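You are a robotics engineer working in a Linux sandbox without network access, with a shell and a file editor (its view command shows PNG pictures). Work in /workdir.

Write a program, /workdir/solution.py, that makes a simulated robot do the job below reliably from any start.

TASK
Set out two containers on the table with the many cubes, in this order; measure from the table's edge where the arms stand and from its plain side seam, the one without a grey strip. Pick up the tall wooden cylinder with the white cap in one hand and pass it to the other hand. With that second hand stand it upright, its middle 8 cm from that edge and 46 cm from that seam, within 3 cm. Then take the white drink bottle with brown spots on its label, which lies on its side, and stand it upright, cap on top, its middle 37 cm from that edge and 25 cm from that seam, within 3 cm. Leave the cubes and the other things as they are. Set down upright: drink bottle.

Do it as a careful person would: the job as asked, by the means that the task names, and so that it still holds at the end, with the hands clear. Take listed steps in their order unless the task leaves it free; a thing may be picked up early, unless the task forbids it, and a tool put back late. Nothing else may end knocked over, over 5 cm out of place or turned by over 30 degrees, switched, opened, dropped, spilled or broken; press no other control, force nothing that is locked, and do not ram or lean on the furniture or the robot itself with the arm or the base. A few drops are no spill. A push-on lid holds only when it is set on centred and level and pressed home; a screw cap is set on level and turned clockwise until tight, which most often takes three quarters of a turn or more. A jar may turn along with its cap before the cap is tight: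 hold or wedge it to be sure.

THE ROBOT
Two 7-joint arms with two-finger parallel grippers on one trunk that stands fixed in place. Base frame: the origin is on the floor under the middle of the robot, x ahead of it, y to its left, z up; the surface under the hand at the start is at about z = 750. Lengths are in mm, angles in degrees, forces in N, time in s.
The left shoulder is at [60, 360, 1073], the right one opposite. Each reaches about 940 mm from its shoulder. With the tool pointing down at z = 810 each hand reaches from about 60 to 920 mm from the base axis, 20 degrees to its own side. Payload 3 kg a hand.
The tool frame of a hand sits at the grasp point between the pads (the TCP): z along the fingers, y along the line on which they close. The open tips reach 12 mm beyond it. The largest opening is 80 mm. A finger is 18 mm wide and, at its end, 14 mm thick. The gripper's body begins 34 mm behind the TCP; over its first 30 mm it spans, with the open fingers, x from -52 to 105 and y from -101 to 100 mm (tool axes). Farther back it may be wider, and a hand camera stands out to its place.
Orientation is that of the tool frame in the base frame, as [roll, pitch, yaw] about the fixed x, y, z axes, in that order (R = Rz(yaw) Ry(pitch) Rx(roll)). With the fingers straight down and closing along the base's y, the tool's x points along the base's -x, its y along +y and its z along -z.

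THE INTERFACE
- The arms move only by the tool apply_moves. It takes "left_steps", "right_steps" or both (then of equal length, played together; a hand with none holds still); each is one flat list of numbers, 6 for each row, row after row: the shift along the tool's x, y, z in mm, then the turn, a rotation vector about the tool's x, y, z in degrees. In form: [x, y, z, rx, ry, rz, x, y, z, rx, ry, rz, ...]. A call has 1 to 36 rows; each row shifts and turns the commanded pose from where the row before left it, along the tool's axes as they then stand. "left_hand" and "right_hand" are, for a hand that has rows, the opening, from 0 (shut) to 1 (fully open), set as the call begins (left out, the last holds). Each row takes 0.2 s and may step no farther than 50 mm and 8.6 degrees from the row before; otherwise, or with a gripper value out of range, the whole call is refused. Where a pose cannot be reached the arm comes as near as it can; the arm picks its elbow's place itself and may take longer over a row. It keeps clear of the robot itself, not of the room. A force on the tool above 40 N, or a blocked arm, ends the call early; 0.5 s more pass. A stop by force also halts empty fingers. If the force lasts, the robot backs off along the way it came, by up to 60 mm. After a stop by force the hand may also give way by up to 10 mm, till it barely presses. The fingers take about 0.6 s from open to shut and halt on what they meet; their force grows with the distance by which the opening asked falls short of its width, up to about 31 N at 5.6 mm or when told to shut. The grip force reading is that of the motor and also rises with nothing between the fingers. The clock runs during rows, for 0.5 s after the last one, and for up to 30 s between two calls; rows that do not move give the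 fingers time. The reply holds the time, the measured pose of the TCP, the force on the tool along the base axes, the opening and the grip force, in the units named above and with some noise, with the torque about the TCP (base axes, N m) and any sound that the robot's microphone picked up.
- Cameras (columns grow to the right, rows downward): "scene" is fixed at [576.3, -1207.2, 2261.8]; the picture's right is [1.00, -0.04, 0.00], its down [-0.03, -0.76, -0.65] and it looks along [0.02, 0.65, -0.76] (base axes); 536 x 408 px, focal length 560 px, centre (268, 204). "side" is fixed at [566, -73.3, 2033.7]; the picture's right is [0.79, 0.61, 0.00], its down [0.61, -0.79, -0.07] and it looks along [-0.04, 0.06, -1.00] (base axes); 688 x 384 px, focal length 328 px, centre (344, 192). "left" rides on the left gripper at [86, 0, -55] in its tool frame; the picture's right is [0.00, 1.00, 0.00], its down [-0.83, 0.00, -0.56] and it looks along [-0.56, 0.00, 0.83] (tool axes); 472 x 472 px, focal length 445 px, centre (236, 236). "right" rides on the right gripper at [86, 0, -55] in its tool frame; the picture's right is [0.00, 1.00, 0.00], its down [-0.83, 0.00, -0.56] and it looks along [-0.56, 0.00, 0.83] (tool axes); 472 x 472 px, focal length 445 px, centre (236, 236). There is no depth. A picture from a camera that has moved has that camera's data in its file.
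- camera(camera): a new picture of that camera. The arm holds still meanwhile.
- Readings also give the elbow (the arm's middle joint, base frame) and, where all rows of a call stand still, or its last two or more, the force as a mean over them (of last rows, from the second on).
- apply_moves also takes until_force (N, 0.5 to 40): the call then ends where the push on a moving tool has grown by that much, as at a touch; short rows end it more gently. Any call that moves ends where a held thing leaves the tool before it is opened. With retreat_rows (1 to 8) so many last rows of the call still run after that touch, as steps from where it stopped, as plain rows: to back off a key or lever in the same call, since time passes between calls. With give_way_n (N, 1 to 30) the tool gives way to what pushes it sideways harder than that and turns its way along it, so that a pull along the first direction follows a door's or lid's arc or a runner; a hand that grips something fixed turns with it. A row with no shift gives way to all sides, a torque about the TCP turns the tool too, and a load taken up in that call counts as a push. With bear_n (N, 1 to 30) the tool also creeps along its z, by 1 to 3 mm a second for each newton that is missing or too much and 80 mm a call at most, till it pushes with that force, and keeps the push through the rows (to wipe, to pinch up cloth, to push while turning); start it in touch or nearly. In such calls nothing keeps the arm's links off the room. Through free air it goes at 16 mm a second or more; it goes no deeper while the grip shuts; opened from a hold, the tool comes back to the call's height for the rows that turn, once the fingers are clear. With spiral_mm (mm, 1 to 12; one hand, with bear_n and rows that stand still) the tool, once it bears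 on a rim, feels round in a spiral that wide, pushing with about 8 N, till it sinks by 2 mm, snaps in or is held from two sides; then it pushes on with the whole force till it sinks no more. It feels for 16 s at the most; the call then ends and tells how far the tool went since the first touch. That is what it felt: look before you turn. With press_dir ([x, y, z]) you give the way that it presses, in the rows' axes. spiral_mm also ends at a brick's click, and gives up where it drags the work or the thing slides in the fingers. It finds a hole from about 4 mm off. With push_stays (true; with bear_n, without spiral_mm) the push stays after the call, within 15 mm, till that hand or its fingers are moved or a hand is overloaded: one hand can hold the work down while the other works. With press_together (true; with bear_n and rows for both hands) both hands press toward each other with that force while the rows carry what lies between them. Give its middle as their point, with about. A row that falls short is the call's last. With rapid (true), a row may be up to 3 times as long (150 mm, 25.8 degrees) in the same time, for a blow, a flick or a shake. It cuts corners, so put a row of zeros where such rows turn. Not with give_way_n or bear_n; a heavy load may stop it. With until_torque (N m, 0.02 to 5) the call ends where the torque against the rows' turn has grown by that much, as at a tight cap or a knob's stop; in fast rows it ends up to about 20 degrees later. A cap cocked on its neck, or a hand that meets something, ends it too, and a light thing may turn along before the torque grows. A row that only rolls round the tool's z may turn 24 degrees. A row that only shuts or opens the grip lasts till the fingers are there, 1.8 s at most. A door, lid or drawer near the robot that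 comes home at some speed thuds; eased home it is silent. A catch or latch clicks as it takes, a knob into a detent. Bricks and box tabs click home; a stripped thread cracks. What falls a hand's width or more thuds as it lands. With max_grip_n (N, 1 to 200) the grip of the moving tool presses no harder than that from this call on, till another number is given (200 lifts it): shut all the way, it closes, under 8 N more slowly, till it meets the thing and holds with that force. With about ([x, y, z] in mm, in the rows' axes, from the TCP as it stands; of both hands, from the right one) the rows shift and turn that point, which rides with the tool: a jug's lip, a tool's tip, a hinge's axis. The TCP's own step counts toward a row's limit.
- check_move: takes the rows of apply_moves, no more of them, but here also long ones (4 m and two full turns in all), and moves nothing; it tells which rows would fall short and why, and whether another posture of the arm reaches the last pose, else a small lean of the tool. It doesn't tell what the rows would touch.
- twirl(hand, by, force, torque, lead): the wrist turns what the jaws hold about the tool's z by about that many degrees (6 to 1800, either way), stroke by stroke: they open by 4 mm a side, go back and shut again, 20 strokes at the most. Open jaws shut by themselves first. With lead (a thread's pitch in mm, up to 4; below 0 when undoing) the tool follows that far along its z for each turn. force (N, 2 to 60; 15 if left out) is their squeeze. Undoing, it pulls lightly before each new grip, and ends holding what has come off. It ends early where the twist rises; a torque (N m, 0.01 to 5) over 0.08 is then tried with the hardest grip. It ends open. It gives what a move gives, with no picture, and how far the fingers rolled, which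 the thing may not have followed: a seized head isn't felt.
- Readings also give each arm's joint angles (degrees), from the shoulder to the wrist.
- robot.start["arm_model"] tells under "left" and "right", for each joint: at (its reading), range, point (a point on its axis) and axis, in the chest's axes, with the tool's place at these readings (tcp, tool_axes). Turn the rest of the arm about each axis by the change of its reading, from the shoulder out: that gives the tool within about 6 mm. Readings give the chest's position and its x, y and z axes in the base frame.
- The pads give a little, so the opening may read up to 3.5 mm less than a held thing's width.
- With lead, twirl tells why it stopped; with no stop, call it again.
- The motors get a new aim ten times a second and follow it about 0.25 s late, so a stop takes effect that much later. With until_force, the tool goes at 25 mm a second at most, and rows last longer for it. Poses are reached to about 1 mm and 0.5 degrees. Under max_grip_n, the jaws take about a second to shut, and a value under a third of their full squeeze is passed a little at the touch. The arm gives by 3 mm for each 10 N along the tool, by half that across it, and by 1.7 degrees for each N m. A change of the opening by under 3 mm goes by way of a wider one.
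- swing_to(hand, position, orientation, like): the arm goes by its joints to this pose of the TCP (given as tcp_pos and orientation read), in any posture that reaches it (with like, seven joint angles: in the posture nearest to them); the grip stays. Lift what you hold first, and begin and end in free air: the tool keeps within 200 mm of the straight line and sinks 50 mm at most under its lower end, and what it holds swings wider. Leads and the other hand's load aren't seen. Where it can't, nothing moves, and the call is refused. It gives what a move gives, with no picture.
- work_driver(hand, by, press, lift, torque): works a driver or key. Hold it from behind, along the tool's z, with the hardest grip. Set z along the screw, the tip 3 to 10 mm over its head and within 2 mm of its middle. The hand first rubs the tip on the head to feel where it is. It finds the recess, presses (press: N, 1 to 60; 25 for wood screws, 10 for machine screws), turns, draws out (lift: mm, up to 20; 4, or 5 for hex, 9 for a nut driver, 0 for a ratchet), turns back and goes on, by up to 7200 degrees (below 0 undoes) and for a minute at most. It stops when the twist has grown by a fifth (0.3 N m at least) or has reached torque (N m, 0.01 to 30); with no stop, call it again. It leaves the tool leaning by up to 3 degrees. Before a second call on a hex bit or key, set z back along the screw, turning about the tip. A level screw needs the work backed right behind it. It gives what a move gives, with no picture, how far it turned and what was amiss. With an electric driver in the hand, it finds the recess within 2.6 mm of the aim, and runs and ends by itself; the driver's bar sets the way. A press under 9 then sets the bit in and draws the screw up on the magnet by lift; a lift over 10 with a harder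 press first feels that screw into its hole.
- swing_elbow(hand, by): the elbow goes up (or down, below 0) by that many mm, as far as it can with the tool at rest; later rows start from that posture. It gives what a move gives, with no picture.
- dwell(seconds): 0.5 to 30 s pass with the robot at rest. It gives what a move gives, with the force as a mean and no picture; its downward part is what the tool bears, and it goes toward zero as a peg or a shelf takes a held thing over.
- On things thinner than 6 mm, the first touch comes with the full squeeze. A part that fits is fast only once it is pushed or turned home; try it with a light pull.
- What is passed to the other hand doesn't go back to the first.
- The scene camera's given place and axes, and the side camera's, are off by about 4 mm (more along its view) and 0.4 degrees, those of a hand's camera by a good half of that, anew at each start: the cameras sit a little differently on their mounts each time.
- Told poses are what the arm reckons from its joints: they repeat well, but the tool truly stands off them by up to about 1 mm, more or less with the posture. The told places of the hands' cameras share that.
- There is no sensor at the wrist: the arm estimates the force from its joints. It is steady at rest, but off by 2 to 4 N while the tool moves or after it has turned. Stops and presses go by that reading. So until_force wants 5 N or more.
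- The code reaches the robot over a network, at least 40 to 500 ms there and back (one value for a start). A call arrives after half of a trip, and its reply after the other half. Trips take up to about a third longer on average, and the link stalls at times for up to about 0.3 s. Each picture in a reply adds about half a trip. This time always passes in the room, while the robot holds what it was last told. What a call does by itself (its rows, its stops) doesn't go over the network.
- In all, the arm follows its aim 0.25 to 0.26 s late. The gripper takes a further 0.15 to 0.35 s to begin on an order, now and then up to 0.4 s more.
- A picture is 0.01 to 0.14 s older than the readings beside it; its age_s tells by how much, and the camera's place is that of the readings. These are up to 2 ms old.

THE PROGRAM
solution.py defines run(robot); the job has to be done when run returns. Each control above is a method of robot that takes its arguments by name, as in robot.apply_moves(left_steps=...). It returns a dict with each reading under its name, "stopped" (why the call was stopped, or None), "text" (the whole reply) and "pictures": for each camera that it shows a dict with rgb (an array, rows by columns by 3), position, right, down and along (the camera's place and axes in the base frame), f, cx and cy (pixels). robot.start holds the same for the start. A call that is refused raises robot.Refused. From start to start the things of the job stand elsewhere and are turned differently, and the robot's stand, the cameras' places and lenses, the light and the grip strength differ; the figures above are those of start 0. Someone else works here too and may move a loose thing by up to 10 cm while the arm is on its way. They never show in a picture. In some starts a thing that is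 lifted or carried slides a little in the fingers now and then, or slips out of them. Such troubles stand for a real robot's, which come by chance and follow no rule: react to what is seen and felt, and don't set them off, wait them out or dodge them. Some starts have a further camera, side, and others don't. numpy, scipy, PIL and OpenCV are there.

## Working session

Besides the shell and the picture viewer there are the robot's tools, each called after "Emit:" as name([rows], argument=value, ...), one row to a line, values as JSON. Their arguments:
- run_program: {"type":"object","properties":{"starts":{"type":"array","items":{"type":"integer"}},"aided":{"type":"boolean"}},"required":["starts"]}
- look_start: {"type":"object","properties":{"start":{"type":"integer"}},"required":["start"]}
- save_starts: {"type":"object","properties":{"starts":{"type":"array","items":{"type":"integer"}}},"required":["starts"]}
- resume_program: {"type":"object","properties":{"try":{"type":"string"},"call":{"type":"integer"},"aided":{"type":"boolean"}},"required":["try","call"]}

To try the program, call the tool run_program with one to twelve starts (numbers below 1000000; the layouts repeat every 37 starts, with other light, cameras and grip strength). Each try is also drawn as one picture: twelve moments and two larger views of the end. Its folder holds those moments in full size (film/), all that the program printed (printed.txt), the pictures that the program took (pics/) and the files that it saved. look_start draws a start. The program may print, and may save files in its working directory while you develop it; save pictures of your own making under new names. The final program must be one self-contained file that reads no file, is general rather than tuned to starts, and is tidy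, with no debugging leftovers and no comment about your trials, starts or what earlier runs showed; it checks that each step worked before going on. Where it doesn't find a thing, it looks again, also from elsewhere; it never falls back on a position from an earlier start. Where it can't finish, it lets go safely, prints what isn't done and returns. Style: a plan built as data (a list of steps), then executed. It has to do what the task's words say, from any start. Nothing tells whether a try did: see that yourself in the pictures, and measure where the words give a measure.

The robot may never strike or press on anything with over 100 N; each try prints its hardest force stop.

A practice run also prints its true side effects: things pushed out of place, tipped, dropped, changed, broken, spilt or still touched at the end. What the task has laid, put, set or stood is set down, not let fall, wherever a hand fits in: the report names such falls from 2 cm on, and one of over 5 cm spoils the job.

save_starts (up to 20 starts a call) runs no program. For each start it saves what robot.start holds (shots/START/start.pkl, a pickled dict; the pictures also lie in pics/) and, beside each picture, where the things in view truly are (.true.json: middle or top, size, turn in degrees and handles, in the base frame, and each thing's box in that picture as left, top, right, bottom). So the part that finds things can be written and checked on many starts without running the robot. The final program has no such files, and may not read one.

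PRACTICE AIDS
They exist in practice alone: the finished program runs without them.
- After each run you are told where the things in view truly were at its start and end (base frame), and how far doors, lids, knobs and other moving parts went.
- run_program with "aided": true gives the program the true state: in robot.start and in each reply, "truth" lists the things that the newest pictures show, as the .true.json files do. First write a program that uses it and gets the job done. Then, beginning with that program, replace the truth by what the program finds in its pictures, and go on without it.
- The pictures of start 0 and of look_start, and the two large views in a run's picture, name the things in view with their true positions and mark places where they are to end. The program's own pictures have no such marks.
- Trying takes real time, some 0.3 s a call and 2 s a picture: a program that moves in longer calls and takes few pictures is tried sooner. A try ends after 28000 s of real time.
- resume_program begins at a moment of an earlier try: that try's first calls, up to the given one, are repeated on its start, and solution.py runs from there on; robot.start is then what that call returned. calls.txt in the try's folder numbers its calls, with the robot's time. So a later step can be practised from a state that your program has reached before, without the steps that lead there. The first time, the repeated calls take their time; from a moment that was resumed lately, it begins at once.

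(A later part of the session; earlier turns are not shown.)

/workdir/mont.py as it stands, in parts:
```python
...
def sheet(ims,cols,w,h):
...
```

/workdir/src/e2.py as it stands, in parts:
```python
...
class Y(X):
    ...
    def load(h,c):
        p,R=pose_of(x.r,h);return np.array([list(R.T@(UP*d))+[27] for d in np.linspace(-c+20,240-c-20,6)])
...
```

Emit:
run_program(starts=[4,8,9,10,14,21,24,33])

```text
start 4: the program ran to its end; ended at 15 s after 16 calls; force stops 0; side effects: none; picture: runs/009_start4/film.png
truly, at the start (base frame, mm): wooden cylinder middle [609.0, -120.0, 868.0], turned -121.0 degrees; middle table top [680.0, 100.0, 750.0], turned 90.0 degrees; hazelnut drink bottle middle [414.0, -57.0, 779.0], turned -129.0 degrees; white cylinder cap middle [609.0, -120.0, 977.0], turned -121.0 degrees; bottle cap middle [800.0, 371.0, 907.0], turned 65.0 degrees; cube middle [560.0, 319.0, 787.0], turned 113.0 degrees; nozzle cap middle [667.0, 214.0, 773.0], turned -88.0 degrees; glue bottle middle [570.0, 211.0, 774.0], turned -88.0 degrees; cube middle [604.0, 326.0, 762.0], turned 87.0 degrees; cube middle [685.0, 304.0, 762.0], turned 105.0 degrees; cube middle [561.0, 319.0, 762.0], turned 104.0 degrees; yellow spindle middle [557.0, 430.0, 811.0], turned 90.0 degrees; cube middle [590.0, 103.0, 787.0], turned 148.0 degrees; cube middle [527.0, 312.0, 762.0], turned 105.0 degrees; mango drink bottle middle [800.0, 371.0, 831.0], turned 65.0 degrees; cube middle [612.0, -287.0, 762.0], turned 139.0 degrees
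truly, at the end (base frame, mm): wooden cylinder middle [609.0, -120.0, 868.0], turned -121.0 degrees; middle table top [680.0, 100.0, 750.0], turned 90.0 degrees; hazelnut drink bottle middle [414.0, -57.0, 779.0], turned -129.0 degrees; white cylinder cap middle [609.0, -120.0, 977.0], turned -121.0 degrees; yellow spindle middle [557.0, 430.0, 811.0], turned 90.0 degrees

start 8: the program ran to its end; ended at 20 s after 16 calls; force stops 0; side effects: none; picture: runs/009_start8/film.png
truly, at the start (base frame, mm): wooden cylinder middle [660.0, -107.0, 868.0], turned -64.0 degrees; middle table top [680.0, 50.0, 750.0], turned 90.0 degrees; hazelnut drink bottle middle [414.0, -107.0, 779.0], turned -129.0 degrees; white cylinder cap middle [660.0, -107.0, 977.0], turned -64.0 degrees; cube middle [590.0, 53.0, 787.0], turned 148.0 degrees; glue bottle middle [570.0, 161.0, 774.0], turned -88.0 degrees; nozzle cap middle [667.0, 164.0, 773.0], turned -88.0 degrees; cube middle [560.0, 268.0, 787.0], turned 113.0 degrees; bottle cap middle [800.0, 321.0, 907.0], turned 65.0 degrees; cube middle [553.0, 70.0, 762.0], turned 132.0 degrees; cube middle [591.0, 51.0, 762.0], turned 103.0 degrees; cube middle [561.0, 268.0, 762.0], turned 104.0 degrees; cube middle [604.0, 276.0, 762.0], turned 87.0 degrees; cleaner bottle middle [744.0, 78.0, 773.0], turned -63.0 degrees; cube middle [527.0, 262.0, 762.0], turned 105.0 degrees; cube middle [685.0, 254.0, 762.0], turned 104.0 degrees
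truly, at the end (base frame, mm): wooden cylinder middle [660.0, -107.0, 868.0], turned -64.0 degrees; middle table top [680.0, 50.0, 750.0], turned 90.0 degrees; hazelnut drink bottle middle [414.0, -107.0, 779.0], turned -129.0 degrees; white cylinder cap middle [660.0, -107.0, 977.0], turned -64.0 degrees; yellow spindle middle [557.0, 380.0, 811.0], turned 90.0 degrees

start 9: the program ran to its end; ended at 19 s after 16 calls; force stops 0; side effects: none; picture: runs/009_start9/film.png
truly, at the start (base frame, mm): wooden cylinder middle [633.0, -175.0, 868.0], turned -4.0 degrees; middle table top [680.0, 100.0, 750.0], turned 90.0 degrees; hazelnut drink bottle middle [414.0, -57.0, 779.0], turned -129.0 degrees; white cylinder cap middle [633.0, -175.0, 977.0], turned -4.0 degrees; glue bottle middle [570.0, 211.0, 774.0], turned -88.0 degrees; toy rolling pin middle [427.0, 267.0, 770.0], turned -21.0 degrees; rolling pin handle middle [427.0, 267.0, 770.0], turned to 0.0 degrees (shut 0.0, open 360.0); cube middle [560.0, 319.0, 787.0], turned 113.0 degrees; cube middle [527.0, 312.0, 762.0], turned 105.0 degrees; cube middle [590.0, 103.0, 787.0], turned 148.0 degrees; cube middle [553.0, 121.0, 762.0], turned 132.0 degrees; cube middle [561.0, 319.0, 762.0], turned 104.0 degrees; cube middle [422.0, 93.0, 762.0], turned 147.0 degrees; cube middle [591.0, 101.0, 762.0], turned 103.0 degrees; cube middle [604.0, 326.0, 762.0], turned 87.0 degrees; nozzle cap middle [667.0, 214.0, 773.0], turned -88.0 degrees
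truly, at the end (base frame, mm): wooden cylinder middle [633.0, -175.0, 868.0], turned -4.0 degrees; middle table top [680.0, 100.0, 750.0], turned 90.0 degrees; hazelnut drink bottle middle [414.0, -57.0, 779.0], turned -129.0 degrees; white cylinder cap middle [633.0, -175.0, 977.0], turned -4.0 degrees; yellow spindle middle [557.0, 430.0, 811.0], turned 90.0 degrees
truly, parts that move: rolling pin handle turns from 0 (shut) to 360 (open) degrees: 0 at the start, 0 to 0 on the way, 0 at the end

start 10: the program ran to its end; ended at 14 s after 16 calls; force stops 0; side effects: none; picture: runs/009_start10/film.png
truly, at the start (base frame, mm): wooden cylinder middle [900.0, -22.0, 868.0], turned -111.0 degrees; middle table top [680.0, 150.0, 750.0], turned 90.0 degrees; hazelnut drink bottle middle [414.0, -7.0, 779.0], turned -129.0 degrees; glue bottle middle [570.0, 261.0, 774.0], turned -88.0 degrees; cube middle [590.0, 153.0, 787.0], turned 148.0 degrees; cube middle [560.0, 368.0, 787.0], turned 113.0 degrees; cube middle [553.0, 170.0, 762.0], turned 132.0 degrees; toy rolling pin middle [427.0, 317.0, 770.0], turned -21.0 degrees; rolling pin handle middle [427.0, 317.0, 770.0], turned to 0.0 degrees (shut 0.0, open 360.0); cube middle [591.0, 151.0, 762.0], turned 103.0 degrees; cube middle [527.0, 362.0, 762.0], turned 105.0 degrees; nozzle cap middle [667.0, 264.0, 773.0], turned -88.0 degrees; cube middle [553.0, -170.0, 762.0], turned 108.0 degrees; cube middle [422.0, 143.0, 762.0], turned 147.0 degrees; cube middle [561.0, 368.0, 762.0], turned 104.0 degrees; cube middle [612.0, -237.0, 762.0], turned 139.0 degrees
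truly, at the end (base frame, mm): wooden cylinder middle [900.0, -22.0, 868.0], turned -111.0 degrees; middle table top [680.0, 150.0, 750.0], turned 90.0 degrees; hazelnut drink bottle middle [414.0, -7.0, 779.0], turned -129.0 degrees; yellow spindle middle [557.0, 480.0, 811.0], turned 90.0 degrees
truly, parts that move: rolling pin handle turns from 0 (shut) to 360 (open) degrees: 0 at the start, 0 to 0 on the way, 0 at the end

start 14: the program ran to its end; ended at 14 s after 16 calls; force stops 0; side effects: none; picture: runs/009_start14/film.png
truly, at the start (base frame, mm): wooden cylinder middle [973.0, -364.0, 868.0], turned -169.0 degrees; middle table top [680.0, -200.0, 750.0], turned 90.0 degrees; hazelnut drink bottle middle [414.0, -357.0, 779.0], turned -129.0 degrees; cube middle [347.0, -393.0, 762.0], turned 130.0 degrees; cube middle [297.0, -434.0, 762.0], turned 145.0 degrees; yellow spindle middle [557.0, 130.0, 811.0], turned 90.0 degrees; cube middle [560.0, 19.0, 787.0], turned 113.0 degrees; bottle cap middle [473.0, -406.0, 778.0], turned -129.0 degrees; cube middle [444.0, -470.0, 762.0], turned 141.0 degrees; bottle cap middle [800.0, 71.0, 907.0], turned 65.0 degrees; cube middle [317.0, -556.0, 762.0], turned 117.0 degrees; cube middle [376.0, -575.0, 762.0], turned 123.0 degrees; cube middle [527.0, 12.0, 762.0], turned 105.0 degrees; cube middle [561.0, 19.0, 762.0], turned 104.0 degrees; glue bottle middle [570.0, -89.0, 774.0], turned -88.0 degrees; cube middle [604.0, 26.0, 762.0], turned 87.0 degrees
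truly, at the end (base frame, mm): wooden cylinder middle [973.0, -364.0, 868.0], turned -169.0 degrees; middle table top [680.0, -200.0, 750.0], turned 90.0 degrees; hazelnut drink bottle middle [414.0, -357.0, 779.0], turned -129.0 degrees
truly, parts that move: rolling pin handle turns from 0 (shut) to 360 (open) degrees: 0 at the start, 0 to 0 on the way, 0 at the end

start 21: the program ran to its end; ended at 20 s after 16 calls; force stops 0; side effects: none; picture: runs/009_start21/film.png
truly, at the start (base frame, mm): wooden cylinder middle [603.0, 53.0, 868.0], turned -73.0 degrees; middle table top [680.0, 150.0, 750.0], turned 90.0 degrees; hazelnut drink bottle middle [414.0, -7.0, 779.0], turned -129.0 degrees; white cylinder cap middle [603.0, 53.0, 977.0], turned -73.0 degrees; cube middle [553.0, -170.0, 762.0], turned 108.0 degrees; bottle cap middle [473.0, -56.0, 778.0], turned -129.0 degrees; cube middle [612.0, -237.0, 762.0], turned 139.0 degrees; cube middle [517.0, -44.0, 762.0], turned 96.0 degrees; cube middle [444.0, -120.0, 762.0], turned 141.0 degrees; toy rolling pin middle [426.0, 317.0, 770.0], turned -21.0 degrees; rolling pin handle middle [426.0, 317.0, 770.0], turned to 0.0 degrees (shut 0.0, open 360.0); cube middle [715.0, -190.0, 762.0], turned 154.0 degrees; glue bottle middle [570.0, 261.0, 774.0], turned -88.0 degrees; cube middle [560.0, 369.0, 787.0], turned 113.0 degrees; cube middle [720.0, -76.0, 762.0], turned 97.0 degrees; cube middle [527.0, 362.0, 762.0], turned 105.0 degrees
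truly, at the end (base frame, mm): wooden cylinder middle [603.0, 53.0, 868.0], turned -73.0 degrees; middle table top [680.0, 150.0, 750.0], turned 90.0 degrees; hazelnut drink bottle middle [414.0, -7.0, 779.0], turned -129.0 degrees; white cylinder cap middle [603.0, 53.0, 977.0], turned -73.0 degrees; yellow spindle middle [557.0, 480.0, 811.0], turned 90.0 degrees
truly, parts that move: rolling pin handle turns from 0 (shut) to 360 (open) degrees: 0 at the start, 0 to 0 on the way, 0 at the end

start 24: the program ran to its end; ended at 19 s after 16 calls; force stops 0; side effects: none; picture: runs/009_start24/film.png
truly, at the start (base frame, mm): wooden cylinder middle [871.0, -147.0, 868.0], turned -51.0 degrees; middle table top [680.0, 50.0, 750.0], turned 90.0 degrees; hazelnut drink bottle middle [414.0, -107.0, 779.0], turned -129.0 degrees; bottle cap middle [800.0, 321.0, 907.0], turned 65.0 degrees; cube middle [560.0, 269.0, 787.0], turned 113.0 degrees; white cylinder cap middle [871.0, -147.0, 977.0], turned -51.0 degrees; yellow spindle middle [557.0, 380.0, 811.0], turned 90.0 degrees; glue bottle middle [570.0, 161.0, 774.0], turned -88.0 degrees; cube middle [604.0, 276.0, 762.0], turned 87.0 degrees; cube middle [561.0, 269.0, 762.0], turned 104.0 degrees; cube middle [553.0, -270.0, 762.0], turned 108.0 degrees; nozzle cap middle [667.0, 164.0, 773.0], turned -88.0 degrees; cube middle [612.0, -337.0, 762.0], turned 139.0 degrees; cube middle [527.0, 262.0, 762.0], turned 105.0 degrees; cube middle [685.0, 254.0, 762.0], turned 105.0 degrees; cube middle [715.0, -290.0, 762.0], turned 154.0 degrees
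truly, at the end (base frame, mm): wooden cylinder middle [871.0, -147.0, 868.0], turned -51.0 degrees; middle table top [680.0, 50.0, 750.0], turned 90.0 degrees; hazelnut drink bottle middle [414.0, -107.0, 779.0], turned -129.0 degrees; yellow spindle middle [557.0, 380.0, 811.0], turned 90.0 degrees; white cylinder cap middle [871.0, -147.0, 977.0], turned -51.0 degrees

start 33: the program ran to its end; ended at 17 s after 16 calls; force stops 0; side effects: none; picture: runs/009_start33/film.png
truly, at the start (base frame, mm): wooden cylinder middle [623.0, -33.0, 868.0], turned -54.0 degrees; middle table top [680.0, 100.0, 750.0], turned 90.0 degrees; hazelnut drink bottle middle [414.0, -57.0, 779.0], turned -129.0 degrees; white cylinder cap middle [623.0, -33.0, 977.0], turned -54.0 degrees; bottle cap middle [473.0, -106.0, 778.0], turned -129.0 degrees; cube middle [560.0, 319.0, 787.0], turned 113.0 degrees; glue bottle middle [570.0, 211.0, 774.0], turned -88.0 degrees; cube middle [517.0, -94.0, 762.0], turned 96.0 degrees; cube middle [444.0, -170.0, 762.0], turned 141.0 degrees; cube middle [553.0, -220.0, 762.0], turned 108.0 degrees; cube middle [527.0, 312.0, 762.0], turned 105.0 degrees; rolling pin handle middle [427.0, 267.0, 770.0], turned to 0.0 degrees (shut 0.0, open 360.0); toy rolling pin middle [427.0, 267.0, 770.0], turned -21.0 degrees; cube middle [561.0, 319.0, 762.0], turned 104.0 degrees; yellow spindle middle [557.0, 430.0, 811.0], turned 90.0 degrees; cube middle [604.0, 326.0, 762.0], turned 87.0 degrees
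truly, at the end (base frame, mm): wooden cylinder middle [623.0, -33.0, 868.0], turned -54.0 degrees; middle table top [680.0, 100.0, 750.0], turned 90.0 degrees; hazelnut drink bottle middle [414.0, -57.0, 779.0], turned -129.0 degrees; white cylinder cap middle [623.0, -33.0, 977.0], turned -54.0 degrees; yellow spindle middle [557.0, 430.0, 811.0], turned 90.0 degrees
truly, parts that move: rolling pin handle turns from 0 (shut) to 360 (open) degrees: 0 at the start, 0 to 0 on the way, 0 at the end
```

```bash
cd /workdir; ls; ls src runs; cat src/kin.py; cat src/plan.py
```

```text
dist.py
mont.py
o1.py
pics
runs
sh.py
shots
solution.py
src
start0
t1.py
t2.py
t3.py
tab.py
util.py
v
runs:
002_start1
005_start0
006_start0
007_start1
007_start2
007_start3
007_start4
007_start5
007_start6
008_start10
008_start11
008_start12
008_start13
008_start14
008_start15
008_start16
008_start17
008_start18
008_start7
008_start8
008_start9
009_start10
009_start14
009_start21
009_start24
009_start33
009_start4
009_start8
009_start9

src:
e1.py
e2.py
e3.py
exp_base.py
kin.py
plan.py
import numpy as np
from scipy.spatial.transform import Rotation

UP = np.array([0.0, 0.0, 1.0])


def unit(v):
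    v = np.asarray(v, float)
    return v / np.linalg.norm(v, axis=-1, keepdims=True)


def heading(deg):
    return np.array([np.cos(np.radians(deg)), np.sin(np.radians(deg)), 0.0])


def turn(axis, deg):
    return Rotation.from_rotvec(unit(axis) * np.radians(deg)).as_matrix()


def frame(z, x):
    """Tool axes with the fingers along z and the camera side as near to x as may be."""
    z = unit(z)
    x = unit(np.asarray(x, float) - z * np.dot(x, z))
    return np.column_stack([x, np.cross(z, x), z])


class Arm:
    """Kinematics of one arm, and its shape as spheres."""

    def __init__(self, start, hand):
        m = start["arm_model"][hand]
        axes, origin = np.array(start["chest axes"]).T, np.array(start["chest position"])
        self.at = np.array(m["at"])
        self.low, self.high = np.array(m["range"]).T
        self.point = np.array(m["point"]) @ axes.T + origin
        self.axis = unit(np.array(m["axis"]) @ axes.T)
        self.tcp = axes @ np.array(m["tcp"]) + origin
        self.tool = Rotation.from_matrix(axes @ np.array(m["tool_axes"]).T).as_matrix()
        self.skew = np.array([np.cross(np.eye(3), a) for a in self.axis])
        self._build_spheres(-1.0 if hand == "left" else 1.0)

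    def _build_spheres(self, side):
        p, a = self.point, self.axis
        upper = unit(p[2] - p[1])
        fore = a[4] * np.sign(a[4] @ (p[4] - p[3]))
        out, cheek = self.tool[:, 2], side * a[5]
        flange = p[6] - 107 * out
        balls = [(0, p[0] - h * UP, 75) for h in (120, 200, 280)]
        balls += [(1, p[1] + s * a[1], 62) for s in (-70, 0, 70)]
        balls += [(2, p[1] + s * upper, 64) for s in (100, 170, 240)]
        balls += [(3, p[3] + s * a[3], 60) for s in (-60, 0, 60)]
        balls += [(4, p[4] - s * fore, 62) for s in (320, 260, 205)]
        balls += [(5, p[4] - s * fore + t * cheek, r)
                  for s, t, r in ((160, 60, 48), (110, 80, 40), (60, 85, 42), (0, 80, 52))]
        balls += [(6, p[4] + s * cheek, 54) for s in (0, 35)]
        balls += [(6, flange + s * out, 52) for s in (-45, -5, 30)]
        balls += [(6, flange - 40 * cheek, 50)]
        balls += [(7, flange + 75 * out, 48)]
        self.link = np.array([b[0] for b in balls])
        self.centre = np.array([b[1] for b in balls])
        self.radius = np.array([b[2] for b in balls], float)

    def chain(self, q):
        """Rotations and shifts of links 0 to 7 for a batch of postures."""
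        t = np.radians(np.atleast_2d(q) - self.at)
        rot, shift = [np.broadcast_to(np.eye(3), (len(t), 3, 3))], [np.zeros((len(t), 3))]
        for j, k in enumerate(self.skew):
            step = (np.eye(3) + np.sin(t[:, j, None, None]) * k
                    + (1 - np.cos(t[:, j, None, None])) * (k @ k))
            rot.append(rot[-1] @ step)
            shift.append(shift[-1] + (rot[-2] - rot[-1]) @ self.point[j])
        return np.stack(rot, 1), np.stack(shift, 1)

    def pose(self, q):
        rot, shift = self.chain(q)
        return rot[:, 7] @ self.tcp + shift[:, 7], rot[:, 7] @ self.tool

    def spheres(self, q):
        rot, shift = self.chain(q)
        return np.einsum("nkij,kj->nki", rot[:, self.link], self.centre) + shift[:, self.link]

    def solve(self, pos, axes, seeds, rounds=40, margin=4.0):
        """Postures near the seeds that reach the poses, and which of them do."""
        q = np.clip(np.array(seeds, float, ndmin=2), self.low + margin, self.high - margin)
        scale = 250.0
        for i in range(rounds + 1):
            rot, shift = self.chain(q)
            tcp = rot[:, 7] @ self.tcp + shift[:, 7]
            twist = Rotation.from_matrix(axes @ (rot[:, 7] @ self.tool).transpose(0, 2, 1)).as_rotvec()
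            err = np.hstack([(pos - tcp) / scale, twist])
            size = np.linalg.norm(err, axis=1)
            if i == rounds or size.max() < 1e-3:
                return q, size < 3e-3
            axis = np.einsum("nkij,kj->nki", rot[:, :7], self.axis)
            point = np.einsum("nkij,kj->nki", rot[:, :7], self.point) + shift[:, :7]
            jac = np.concatenate([np.cross(axis, tcp[:, None] - point) / scale, axis], 2)
            damp = (1e-4 + 0.05 * size ** 2)[:, None, None] * np.eye(6)
            for _ in range(2):
                step = (jac @ np.linalg.solve(jac.transpose(0, 2, 1) @ jac + damp, err[..., None]))[..., 0]
                stuck = ((q <= self.low + margin) & (step < 0)) | ((q >= self.high - margin) & (step > 0))
                jac = jac * ~stuck[..., None]
            step *= np.minimum(1, 0.5 / (np.abs(step).max(1, keepdims=True) + 1e-9))
            q = np.clip(q + np.degrees(step), self.low + margin, self.high - margin)


# ---------------------------------------------------------------- posture and path planning

TABLE_Z = 750.0
LITTER = 50.0           # the cubes and lying things reach no higher above the table

# The gripper as spheres in its tool frame: x, y, z, radius.
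FINGERS = np.array([(0, s * y, z, r) for s in (-1, 1) for y, z, r in ((47, 3, 11), (54, -16, 14))], float)
PALM = np.array([(0, y, z, 26) for y in (-80, -48, -16, 16, 48, 80) for z in (-55, -92)]
                + [(-35, 0, -63, 24), (94, 0, -66, 21), (58, 0, -82, 14)]
                + [(0, y, -130, 30) for y in (-70, 70)], float)


def gaps(centres, radii, capsules):
    """Least gap between the spheres (batch, sphere, 3) and capsules (end, end, radius)."""
    least = np.full(len(centres), 1e3)
    for a, b, r in capsules:
        along = b - a
        t = np.clip((centres - a) @ along / (along @ along + 1e-9), 0, 1)
        apart = np.linalg.norm(centres - a - t[..., None] * along, axis=2) - radii - r
        least = np.minimum(least, apart.min(1))
    return least


class Space:
    """What one arm has to keep clear of: the littered table, things on it, and the robot."""

    def __init__(self, arm, things, other=None, load=None):
        self.arm, self.things, self.other = arm, things, other
        self.load = np.zeros((0, 4)) if load is None else load

    def body(self, q, parts):
        pos, axes = self.arm.pose(q)
        return pos[:, None] + parts[:, :3] @ axes.transpose(0, 2, 1), parts[:, 3]

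    def clearance(self, q, at_work=False):
        """Least gap for each posture. At work, the fingers and the load may go down to the table."""
        links = self.arm.spheres(q)
        base, outer = self.arm.link <= 2, self.arm.link >= 3
        parts = PALM if at_work else np.vstack([PALM, FINGERS, self.load])
        hand, size = self.body(q, parts)
        centres = np.concatenate([links[:, outer], hand], 1)
        radii = np.concatenate([self.arm.radius[outer], size])
        floor = np.concatenate([np.full(outer.sum(), LITTER), np.full(len(size), 0 if at_work else LITTER)])
        least = (centres[..., 2] - radii - floor).min(1) - TABLE_Z
        least = np.minimum(least, gaps(centres, radii, self.things))
        own = np.linalg.norm(hand[:, :, None] - links[:, None, base], axis=3)
        least = np.minimum(least, (own - size[:, None] - self.arm.radius[base]).min((1, 2)))
        if self.other is not None:
            apart = np.linalg.norm(centres[:, :, None] - self.other[:, :3], axis=3)
            least = np.minimum(least, (apart - radii[:, None] - self.other[:, 3]).min((1, 2)))
        return least

    def strain(self, q):
        """Cost of postures near the joints' ends, a stretched elbow or a straight wrist."""
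        margin = np.minimum(q - self.arm.low, self.arm.high - q)
        return ((np.maximum(0, 25 - margin) / 12) ** 2).sum(1) + (np.maximum(0, 48 - q[:, 3]) / 10) ** 2 \
            + (np.maximum(0, np.abs(q[:, 0]) - 70) / 40) ** 2 + (np.maximum(0, np.abs(q[:, 2]) - 70) / 40) ** 2

    def postures(self, options, now, rng, seeds=16, need=4.0):
        """Ranks ways of running through one of the options. An option is (cost, poses), a pose is
        (position, axes, at work); neighbouring poses must be reached in neighbouring postures."""
        arm, count = self.arm, len(options)
        low = np.maximum(arm.low, [-80, -50, -80, 40, -160, -20, -360])
        high = np.minimum(arm.high, [80, 80, 80, 160, 160, 170, 360])
        q = rng.uniform(low, high, (count, seeds, 7))
        q[:, 0] = now
        q, which = q.reshape(-1, 7), np.repeat(np.arange(count), seeds)
        cost = np.array([o[0] for o in options], float)[which]
        track = np.zeros((len(q), 0, 7))
        for k, (_, _, at_work) in enumerate(options[0][1]):
            pos = np.array([o[1][k][0] for o in options])[which]
            axes = np.array([o[1][k][1] for o in options])[which]
            before = q
            q, good = arm.solve(pos, axes, q, rounds=15 if k else 40)
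            gap = self.clearance(q, at_work)
            good &= gap > need
            if k:
                good &= np.abs(q - before).max(1) < 45
            cost = cost + (self.strain(q) + (np.maximum(0, 40 - gap) / 15) ** 2) / len(options[0][1])
            track = np.concatenate([track, q[:, None]], 1)
            q, which, cost, track = q[good], which[good], cost[good], track[good]
            if not len(q):
                return []
        cost = cost + np.linalg.norm(track[:, 0] - now, axis=1) / 150
        return [(cost[i], which[i], track[i]) for i in np.argsort(cost)]

    def leg_gap(self, a, b, steps=20):
        """Least gap along straight joint paths; near the ends, no more is asked than they have."""
        a, b = np.broadcast_arrays(np.atleast_2d(a), np.atleast_2d(b))
        t = np.linspace(0, 1, steps)[None, :, None]
        q = a[:, None] * (1 - t) + b[:, None] * t
        return self.clearance(q.reshape(-1, 7)).reshape(len(a), steps).min(1)

    def route(self, start, goal, rng):
        """Postures that lead from start to goal with room to spare, or None."""
        want = min(35.0, self.clearance(np.array([start, goal])).min() - 4)
        if self.leg_gap(start, goal, 40)[0] >= want:
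            return [goal]
        for spread in (12, 25, 45):
            t = rng.uniform(0.1, 0.9, (150, 1))
            via = start * (1 - t) + goal * t + rng.normal(0, spread, (150, 7))
            via = np.clip(via, self.arm.low + 8, self.arm.high - 8)
            via = via[self.clearance(via) > want + 15]
            via = via[np.argsort(np.linalg.norm(via - start, axis=1) + np.linalg.norm(via - goal, axis=1))]
            for q in via[:60]:
                if self.leg_gap(np.array([start, q]), np.array([q, goal]), 30).min() >= want:
                    return [q, goal]
        return None
```

```bash
cd /workdir; cat src/exp_base.py; cat src/e2.py; cat src/e3.py; cat util.py; cat sh.py mont.py
```

```text
def pose_of(r, h):
    return np.array(r[h + "_tcp_pos"]), Rotation.from_euler("xyz", r[h + "_orientation"], degrees=True).as_matrix()

class X:
    def __init__(s, robot):
        s.robot = robot; s.r = robot.start; s.arms = {h: Arm(robot.start, h) for h in ("left", "right")}
    def rows(s, h, pos, R, mm=40, deg=8):
        p0, R0 = pose_of(s.r, h)
        R = R0 if R is None else R
        rv = Rotation.from_matrix(R0.T @ R).as_rotvec()
        n = int(max(1, np.ceil(np.linalg.norm(pos - p0) / mm), np.ceil(np.degrees(np.linalg.norm(rv)) / deg)))
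        out = []
        for i in range(n):
            Ri = R0 @ Rotation.from_rotvec(rv * i / n).as_matrix()
            out.append(list(Ri.T @ (pos - p0) / n) + list(np.degrees(rv) / n))
        return out
    def go(s, h, pos, R=None, mm=40, deg=8, **kw):
        rows = s.rows(h, np.array(pos, float), R, mm, deg)
        for i in range(0, len(rows), 36):
            s.r = s.robot.apply_moves(**{h + "_steps": [float(v) for r in rows[i:i + 36] for v in r]}, **kw)
        s.say(h, "go")
    def say(s, h, w):
        r = s.r
        print(w, h, r["clock"], r[h + "_tcp_pos"], r[h + "_orientation"], "q", r[h + "_joint angles"], "F", r[h + "_ft_force"], r[h + "_wrist_torque"], "w", r[h + "_grip_width"], r[h + "_grip_force"], r["stopped"], list(r.get("pictures", {})))
    def swing(s, h, pos, R, like=None):
        kw = {} if like is None else {"like": [float(v) for v in like]}
        s.r = s.robot.swing_to(hand=h, position=[float(v) for v in pos], orientation=[float(v) for v in Rotation.from_matrix(R).as_euler("xyz", degrees=True)], **kw)
        s.say(h, "swing")
    def grip(s, h, v, n=1, **kw):
        s.r = s.robot.apply_moves(**{h + "_steps": [0.0] * 6 * n, h + "_hand": v}, **kw)
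        s.say(h, "grip")
    def cam(s, c):
        return s.robot.camera(camera=c)

CAM = np.array([86.0, 0, -55]); ALONG = unit([-0.56, 0, 0.83])
def cam_pose(eye, target, up):
    a = unit(np.array(target, float) - eye)
    u = unit(np.array(up, float) - a * np.dot(up, a))
    W = np.column_stack([u, np.cross(a, u), a])
    uu = unit([0.83, 0, 0.56])
    T = np.column_stack([uu, np.cross(ALONG, uu), ALONG])
    R = W @ T.T
    return np.array(eye, float) - R @ CAM, R

V=lambda *a:np.array(a,float)
def side(az,tilt,up=1):
    return frame(heading(az)*np.cos(np.radians(tilt))-UP*np.sin(np.radians(tilt)),UP*up)
OTHER={"left":"right","right":"left"}
import sys
class Y(X):
    def say(s,h,w):
        r=s.r;T=r["truth"];T=T["things"] if isinstance(T,dict) else T
        tt=" ".join(f"{t['name'][0]}{[int(v) for v in t['centre']]}y{t['yaw']:.0f}t{t['tilt']}" for t in T if t["name"] in("wooden cylinder","hazelnut drink bottle"))
        print(w,h,r["clock"],[round(v) for v in r[h+"_tcp_pos"]],"w",r[h+"_grip_width"],tt,(r["stopped"] or "")[:60],[l for l in r["text"].split("\n") if "sound" in l or "heard" in l or "thud" in l])
    rng=np.random.default_rng(0)
    things=[]
    def q(s,h): return np.array(s.r[h+"_joint angles"])
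    def space(s,h,load=None,extra=(),other=True):
        o=OTHER[h];A=s.arms[o];q=s.q(o)
        c,r=Space(A,[]).body(q,np.vstack([PALM,FINGERS]))
        oth=np.column_stack([np.vstack([A.spheres(q)[0],c[0]]),np.concatenate([A.radius,r])])
        return Space(s.arms[h],s.things+list(extra),oth if other else None,load)
    def travel(s,h,goal,sp):
        path=sp.route(s.q(h),goal,s.rng)
        print("route",h,None if path is None else len(path))
        for q in path:
            a=s.q(h);n=int(np.ceil(np.abs(q-a).max()/60))
            for k in range(1,n+1):
                qq=a+(q-a)*k/n;p,R=s.arms[h].pose(qq)
                s.swing(h,p[0],R[0],qq)
    def truth(s,name,cams=("side","scene","right","left")):
        for c in cams:
            T=s.cam(c)["truth"]
            T=T["things"] if isinstance(T,dict) else T
            for t in T:
                if t["name"]==name:
                    print("   TRUTH",name,t["centre"],t.get("yaw"),t.get("tilt"));return t
def run(robot):
    sys.stdout=open('log.txt','w',buffering=1)
    x=Y(robot)
    T=robot.start["truth"];T=T["things"] if isinstance(T,dict) else T
    g=lambda n:next(t for t in T if t["name"]==n)
    t=g("middle table")["top"];o=V(t[0]-680,t[1]-100,0)
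    x.things=[(V(557,430,750)+o,V(557,430,860)+o,25),(V(800,371,750)+o,V(800,371,890)+o,30)]
    for h in ("left","right"):
        p,R=pose_of(x.r,h);x.go(h,[p[0],p[1],1200])
    x.go("left",[400,330,1200])
    c=V(*g("wooden cylinder")["centre"])
    cyl=lambda c:(V(c[0],c[1],760),V(c[0],c[1],975),27)
    for attempt in range(3):
        opts=[]
        for az in range(-30,151,10):
            A=side(az,5);gp=V(c[0],c[1],940);b=-heading(az)
            opts.append((0,[(gp+b*110,A,False),(gp+b*50,A,True),(gp,A,True),(gp+UP*70,A,True)]))
        _,k,tr=x.space("right").postures(opts,x.q("right"),x.rng)[0];P=opts[k][1]
        x.travel("right",tr[0],x.space("right",extra=[cyl(c)]))
        c2=V(*x.truth("wooden cylinder",("right","side"))["centre"])
        if np.linalg.norm(c2-c)<3: break
        print("MOVED",c,c2);c=c2
    x.go("right",P[2][0],P[2][1],mm=15)
    x.grip("right",0)
    x.go("right",P[3][0],P[3][1],mm=12)
    x.grip("right",0,3)
    x.truth("wooden cylinder",("right",))
    def load(h,c):
        p,R=pose_of(x.r,h);return np.array([list(R.T@(UP*d))+[27] for d in np.linspace(-c+20,240-c-20,6)])
    gp=V(470,o[1]*0.4,1030)
    opts=[(0,[(gp,side(az,5),False)]) for az in (90,)]
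    sp=x.space("right",load("right",190))
    _,k,tr=sp.postures(opts,x.q("right"),x.rng)[0]
    x.travel("right",tr[0],sp)
    x.truth("wooden cylinder",("right",))
    g2=gp-UP*52
    opts=[(0,[(g2-heading(az)*110,side(az,5),False)]) for az in (-90,)]
    sp=x.space("left",extra=[(gp-UP*170,gp+UP*30,27)])
    _,k,tr=sp.postures(opts,x.q("left"),x.rng)[0]
    x.travel("left",tr[0],sp)
    x.truth("wooden cylinder",("left",))
    x.go("left",g2,side(-90,5),mm=15)
    x.grip("left",0);x.say("right","")
    x.grip("right",1);x.say("left","")
    x.go("right",gp-heading(90)*110,mm=20)
    x.truth("wooden cylinder",("right",))
    x.go("right",[400,-330,1150])
    opts=[]
    for az in range(-180,31,10):
        A=side(az,5);gq=V(330,160,750+138)+o;b=-heading(az)
        opts.append((0,[(gq+UP*80,A,True),(gq,A,True),(gq+b*70,A,True),(gq+b*70+UP*130,A,True)]))
    sp=x.space("left",load("left",138))
    _,k,tr=sp.postures(opts,x.q("left"),x.rng)[0];P=opts[k][1]
    x.travel("left",tr[0],sp)
    x.truth("wooden cylinder",("left",))
    x.go("left",P[1][0]+UP*25,P[1][1],mm=15)
    x.go("left",P[1][0]-UP*15,P[1][1],mm=3,until_force=6)
    x.grip("left",0,3)
    x.grip("left",1)
    x.go("left",P[2][0],mm=15)
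    x.truth("wooden cylinder",("left",))
    x.go("left",P[3][0],mm=25)
    x.things=x.things+[cyl(V(330,160,0)+o)]
    sp=x.space("left")
    x.travel("left",sp.postures([(0,[(V(380,380,1200),frame(-UP,[-1,0,0]),False)])],x.q("left"),x.rng)[0][2][0],sp)
    t=x.truth("hazelnut drink bottle")
    for attempt in range(3):
        c=V(*t["centre"]);ax=heading(t["yaw"]+90);al=np.radians(12)
        A=frame(-UP*np.cos(al)-ax*np.sin(al),ax);gp=c+ax*8+UP*3
        sp=x.space("right")
        _,k,tr=sp.postures([(0,[(gp+UP*130,A,False),(gp,A,True)])],x.q("right"),x.rng,seeds=60)[0]
        x.travel("right",tr[0],sp)
        t=x.truth("hazelnut drink bottle",("right","side"))
        if np.linalg.norm(t["centre"]-c)<3: break
        print("MOVED")
    x.go("right",gp,A,mm=15)
    x.grip("right",0)
    x.go("right",gp+UP*150,A,mm=15)
    x.grip("right",0,3)
    x.truth("hazelnut drink bottle",("right",))
    opts=[]
    for az in range(-30,211,10):
        A=side(az,12);gq=V(620,-50,750+89)+o;b=-heading(az);gq=gq+b*3
        opts.append((0,[(gq+UP*90,A,True),(gq,A,True),(gq+b*70,A,True),(gq+b*70+UP*100,A,True)]))
    p,R=pose_of(x.r,"right")
    sp=x.space("right",np.array([list(R.T@(ax*d))+[30] for d in np.linspace(-70,60,5)]))
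    _,k,tr=sp.postures(opts,x.q("right"),x.rng)[0];P=opts[k][1]
    x.travel("right",tr[0],sp)
    x.truth("hazelnut drink bottle",("right",))
    x.go("right",P[1][0]+UP*25,P[1][1],mm=15)
    x.go("right",P[1][0]-UP*15,P[1][1],mm=3,until_force=6)
    x.grip("right",0,3)
    x.grip("right",1)
    x.go("right",P[2][0],mm=15)
    x.truth("hazelnut drink bottle",("right",))
    x.go("right",P[3][0],mm=25)
    x.cam("right");x.cam("scene")
import sys,pickle
ROUNDS=[{"right":((420,-430,1330),(420,-430)),"left":((420,130,1330),(420,130))},
{"right":((480,-330,1300),(860,-260)),"left":((480,230,1300),(860,160))},
{"right":((450,-150,1300),(620,130)),"left":((400,480,1300),(600,330))}]
def run(robot):
    sys.stdout=open('log.txt','w',buffering=1)
    x=X(robot);out=[]
    for h in ("left","right"):
        p,R=pose_of(x.r,h);x.go(h,[p[0],p[1],1200],mm=45)
    for rd in ROUNDS:
        for h in ("left","right") if rd is not ROUNDS[0] else ("right","left"):
            e,t=rd[h];x.go(h,*cam_pose(e,[t[0],t[1],750],[-1,0,0]),mm=45)
        for h in rd:
            r=x.cam(h);out.append((h,r["pictures"][h],x.r))
            print(list(r.keys()))
    for c in ("scene","side"):
        out.append((c,x.cam(c)["pictures"][c],x.r))
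    pickle.dump((robot.start,out),open("survey.pkl","wb"))
import pickle,cv2,numpy as np,json,glob
def load(i): return pickle.load(open(f'shots/{i}/start.pkl','rb'))
def truth(i):
    T=[]
    for f in sorted(glob.glob(f'shots/{i}/pics/*.true.json')):
        for t in json.load(open(f))['things']:
            if not any(t['name']==u['name'] and t.get('centre')==u.get('centre') for u in T): T.append(t)
    return T
def tget(T,n): return next(t for t in T if t['name']==n)
def proj(p,P):
    d=np.asarray(P,float)-np.asarray(p['position'])
    z=d@np.asarray(p['along'])
    return np.stack([p['cx']+p['f']*(d@np.asarray(p['right']))/z,p['cy']+p['f']*(d@np.asarray(p['down']))/z],-1),z
def ortho(p,x0,x1,y0,y1,res=1.0,z=750):
    # picture: up = +x, left = +y
    xs=np.arange(x1,x0,-res);ys=np.arange(y1,y0,-res)
    X,Y=np.meshgrid(xs,ys,indexing='ij')
    uv,d=proj(p,np.stack([X,Y,np.full_like(X,z)],-1))
    uv[d<=0]=-10
    return cv2.remap(p['rgb'],(uv[...,0]-.5).astype('f4'),(uv[...,1]-.5).astype('f4'),cv2.INTER_LINEAR)
def loadpic(path):
    p=json.load(open(path.replace('.png','.json')))
    p={k:(np.array(v) if isinstance(v,list) else v) for k,v in p.items()}
    p['rgb']=cv2.imread(path)[:,:,::-1].copy()
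    return p
import sys,cv2,glob
from mont import sheet
out,cols,w=sys.argv[1],int(sys.argv[2]),int(sys.argv[3])
fs=sys.argv[4:]
ims=[('/'.join(f.split('/')[-3::2]).replace('.png',''),cv2.imread(f)) for f in fs]
h=max(int(w*im.shape[0]/im.shape[1]) for _,im in ims)
cv2.imwrite(out,sheet(ims,cols,w,h))
import pickle,cv2,numpy as np,sys
def sheet(ims,cols,w,h):
    rows=(len(ims)+cols-1)//cols
    S=np.zeros((rows*h,cols*w,3),np.uint8)
    for k,(n,im) in enumerate(ims):
        sc=min(w/im.shape[1],h/im.shape[0])
        im=cv2.resize(im,None,fx=sc,fy=sc,interpolation=cv2.INTER_AREA).copy()
        cv2.putText(im,str(n),(4,18),0,0.6,(255,0,0),2)
        r,c=divmod(k,cols);S[r*h:r*h+im.shape[0],c*w:c*w+im.shape[1]]=im[:h,:w]
    return S
if __name__=='__main__':
  for cam in ('scene','side'):
    for a in range(0,37,12):
        ims=[]
        for i in range(a,min(a+12,37)):
            s=pickle.load(open(f'shots/{i}/start.pkl','rb'))
            if cam in s['pictures']: ims.append((i,s['pictures'][cam]['rgb']))
        if ims: cv2.imwrite(f'v/{cam}_{a}.png',sheet(ims,4,500,380)[:,:,::-1])
```

```bash
cd /workdir; cat > t4.py <<'E'
import pickle,cv2,numpy as np
from mont import sheet
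ims=[]
for s in (4,9,14):
    st,out=pickle.load(open(f'runs/009_start{s}/survey.pkl','rb'))
    for k,(c,p,r) in enumerate(out[:6]): ims.append((f'{s} {k} {c}',p['rgb']))
cv2.imwrite('v/sv1.png',sheet(ims,6,330,330)[:,:,::-1])
print(out[0][1].keys(), st.keys())
E
python t4.py; cat shots/0/pics/000_scene.true.json | head -c 3000
```

```text
dict_keys(['position', 'right', 'down', 'along', 'f', 'cx', 'cy', 'age_s', 'rgb']) dict_keys(['stopped', 'text', 'clock', 'left_tcp_pos', 'left_orientation', 'left_ft_force', 'left_wrist_torque', 'left_grip_width', 'left_grip_force', 'left_joint angles', 'left_elbow', 'right_tcp_pos', 'right_orientation', 'right_ft_force', 'right_wrist_torque', 'right_grip_width', 'right_grip_force', 'right_joint angles', 'right_elbow', 'chest position', 'chest axes', 'pictures', 'arm_model'])
{"time_s": 0.0, "things": [{"name": "wooden cylinder", "centre": [657.0, -54.0, 868.0], "size": [52.0, 52.0, 236.0], "yaw": -150.0, "tilt": 0, "foot_top_z": [750.0, 986.0], "box": [273, 200, 290, 244]}, {"name": "middle table", "top": [680.0, 100.0, 750.0], "size": [780.0, 820.0], "yaw": 90.0}, {"name": "hazelnut drink bottle", "centre": [414.0, -57.0, 779.0], "size": [59.0, 59.0, 162.0], "yaw": -129.0, "tilt": 90, "foot_top_z": [737.0, 820.0], "box": [185, 218, 226, 251]}, {"name": "white cylinder cap", "centre": [657.0, -54.0, 977.0], "size": [53.0, 53.0, 27.0], "yaw": -150.0, "tilt": 0, "foot_top_z": [963.0, 990.0], "box": [273, 185, 291, 203]}, {"name": "bottle cap", "centre": [473.0, -106.0, 778.0], "size": [37.0, 37.0, 16.0], "yaw": -129.0, "tilt": 90, "foot_top_z": [752.0, 805.0], "box": [221, 241, 231, 253]}, {"name": "cube", "centre": [553.0, -220.0, 762.0], "size": [25.0, 25.0, 25.0], "yaw": 108.0, "tilt": 0, "foot_top_z": [750.0, 775.0], "box": [246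, 273, 256, 285]}, {"name": "cube", "centre": [560.0, 318.0, 787.0], "size": [25.0, 25.0, 25.0], "yaw": 113.0, "tilt": 0, "foot_top_z": [775.0, 800.0]}, {"name": "cube", "centre": [517.0, -94.0, 762.0], "size": [25.0, 25.0, 25.0], "yaw": 96.0, "tilt": 0, "foot_top_z": [750.0, 775.0], "box": [235, 242, 244, 252]}, {"name": "cube", "centre": [444.0, -170.0, 762.0], "size": [25.0, 25.0, 25.0], "yaw": 141.0, "tilt": 0, "foot_top_z": [750.0, 775.0], "box": [211, 260, 222, 273]}, {"name": "bottle cap", "centre": [800.0, 371.0, 907.0], "size": [37.0, 37.0, 16.0], "yaw": 65.0, "tilt": 0, "foot_top_z": [899.0, 915.0], "box": [310, 114, 320, 124]}, {"name": "glue bottle", "centre": [570.0, 211.0, 774.0], "size": [49.0, 49.0, 170.0], "yaw": -88.0, "tilt": 90, "foot_top_z": [744.0, 804.0], "box": [258, 170, 274, 184]}, {"name": "cube", "centre": [612.0, -287.0, 762.0], "size": [25.0, 25.0, 25.0], "yaw": 139.0, "tilt": 0, "foot_top_z": [750.0, 775.0], "box": [265, 290, 276, 303]}, {"name": "nozzle cap", "centre": [667.0, 214.0, 773.0], "size": [27.0, 27.0, 48.0], "yaw": -88.0, "tilt": 90, "foot_top_z": [757.0, 790.0], "box": [274, 173, 287, 180]}, {"name": "cube", "centre": [590.0, 103.0, 787.0], "size": [25.0, 25.0, 25.0], "yaw": 148.0, "tilt": 0, "foot_top_z": [775.0, 800.0]}, {"name": "cube", "centre": [561.0, 318.0, 762.0], "size": [25.0, 25.0, 25.0], "yaw": 104.0, "tilt": 0, "foot_top_z": [750.0, 775.0]}, {"name": "yellow spindle", "centre": [557.0, 430.0, 811.0], "size": [46.0, 46.0, 123.0], "yaw": 90.0, "tilt": 0, "foot_top_z": [750.0, 873.0], "box": [243, 114, 255, 139]}]}
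```

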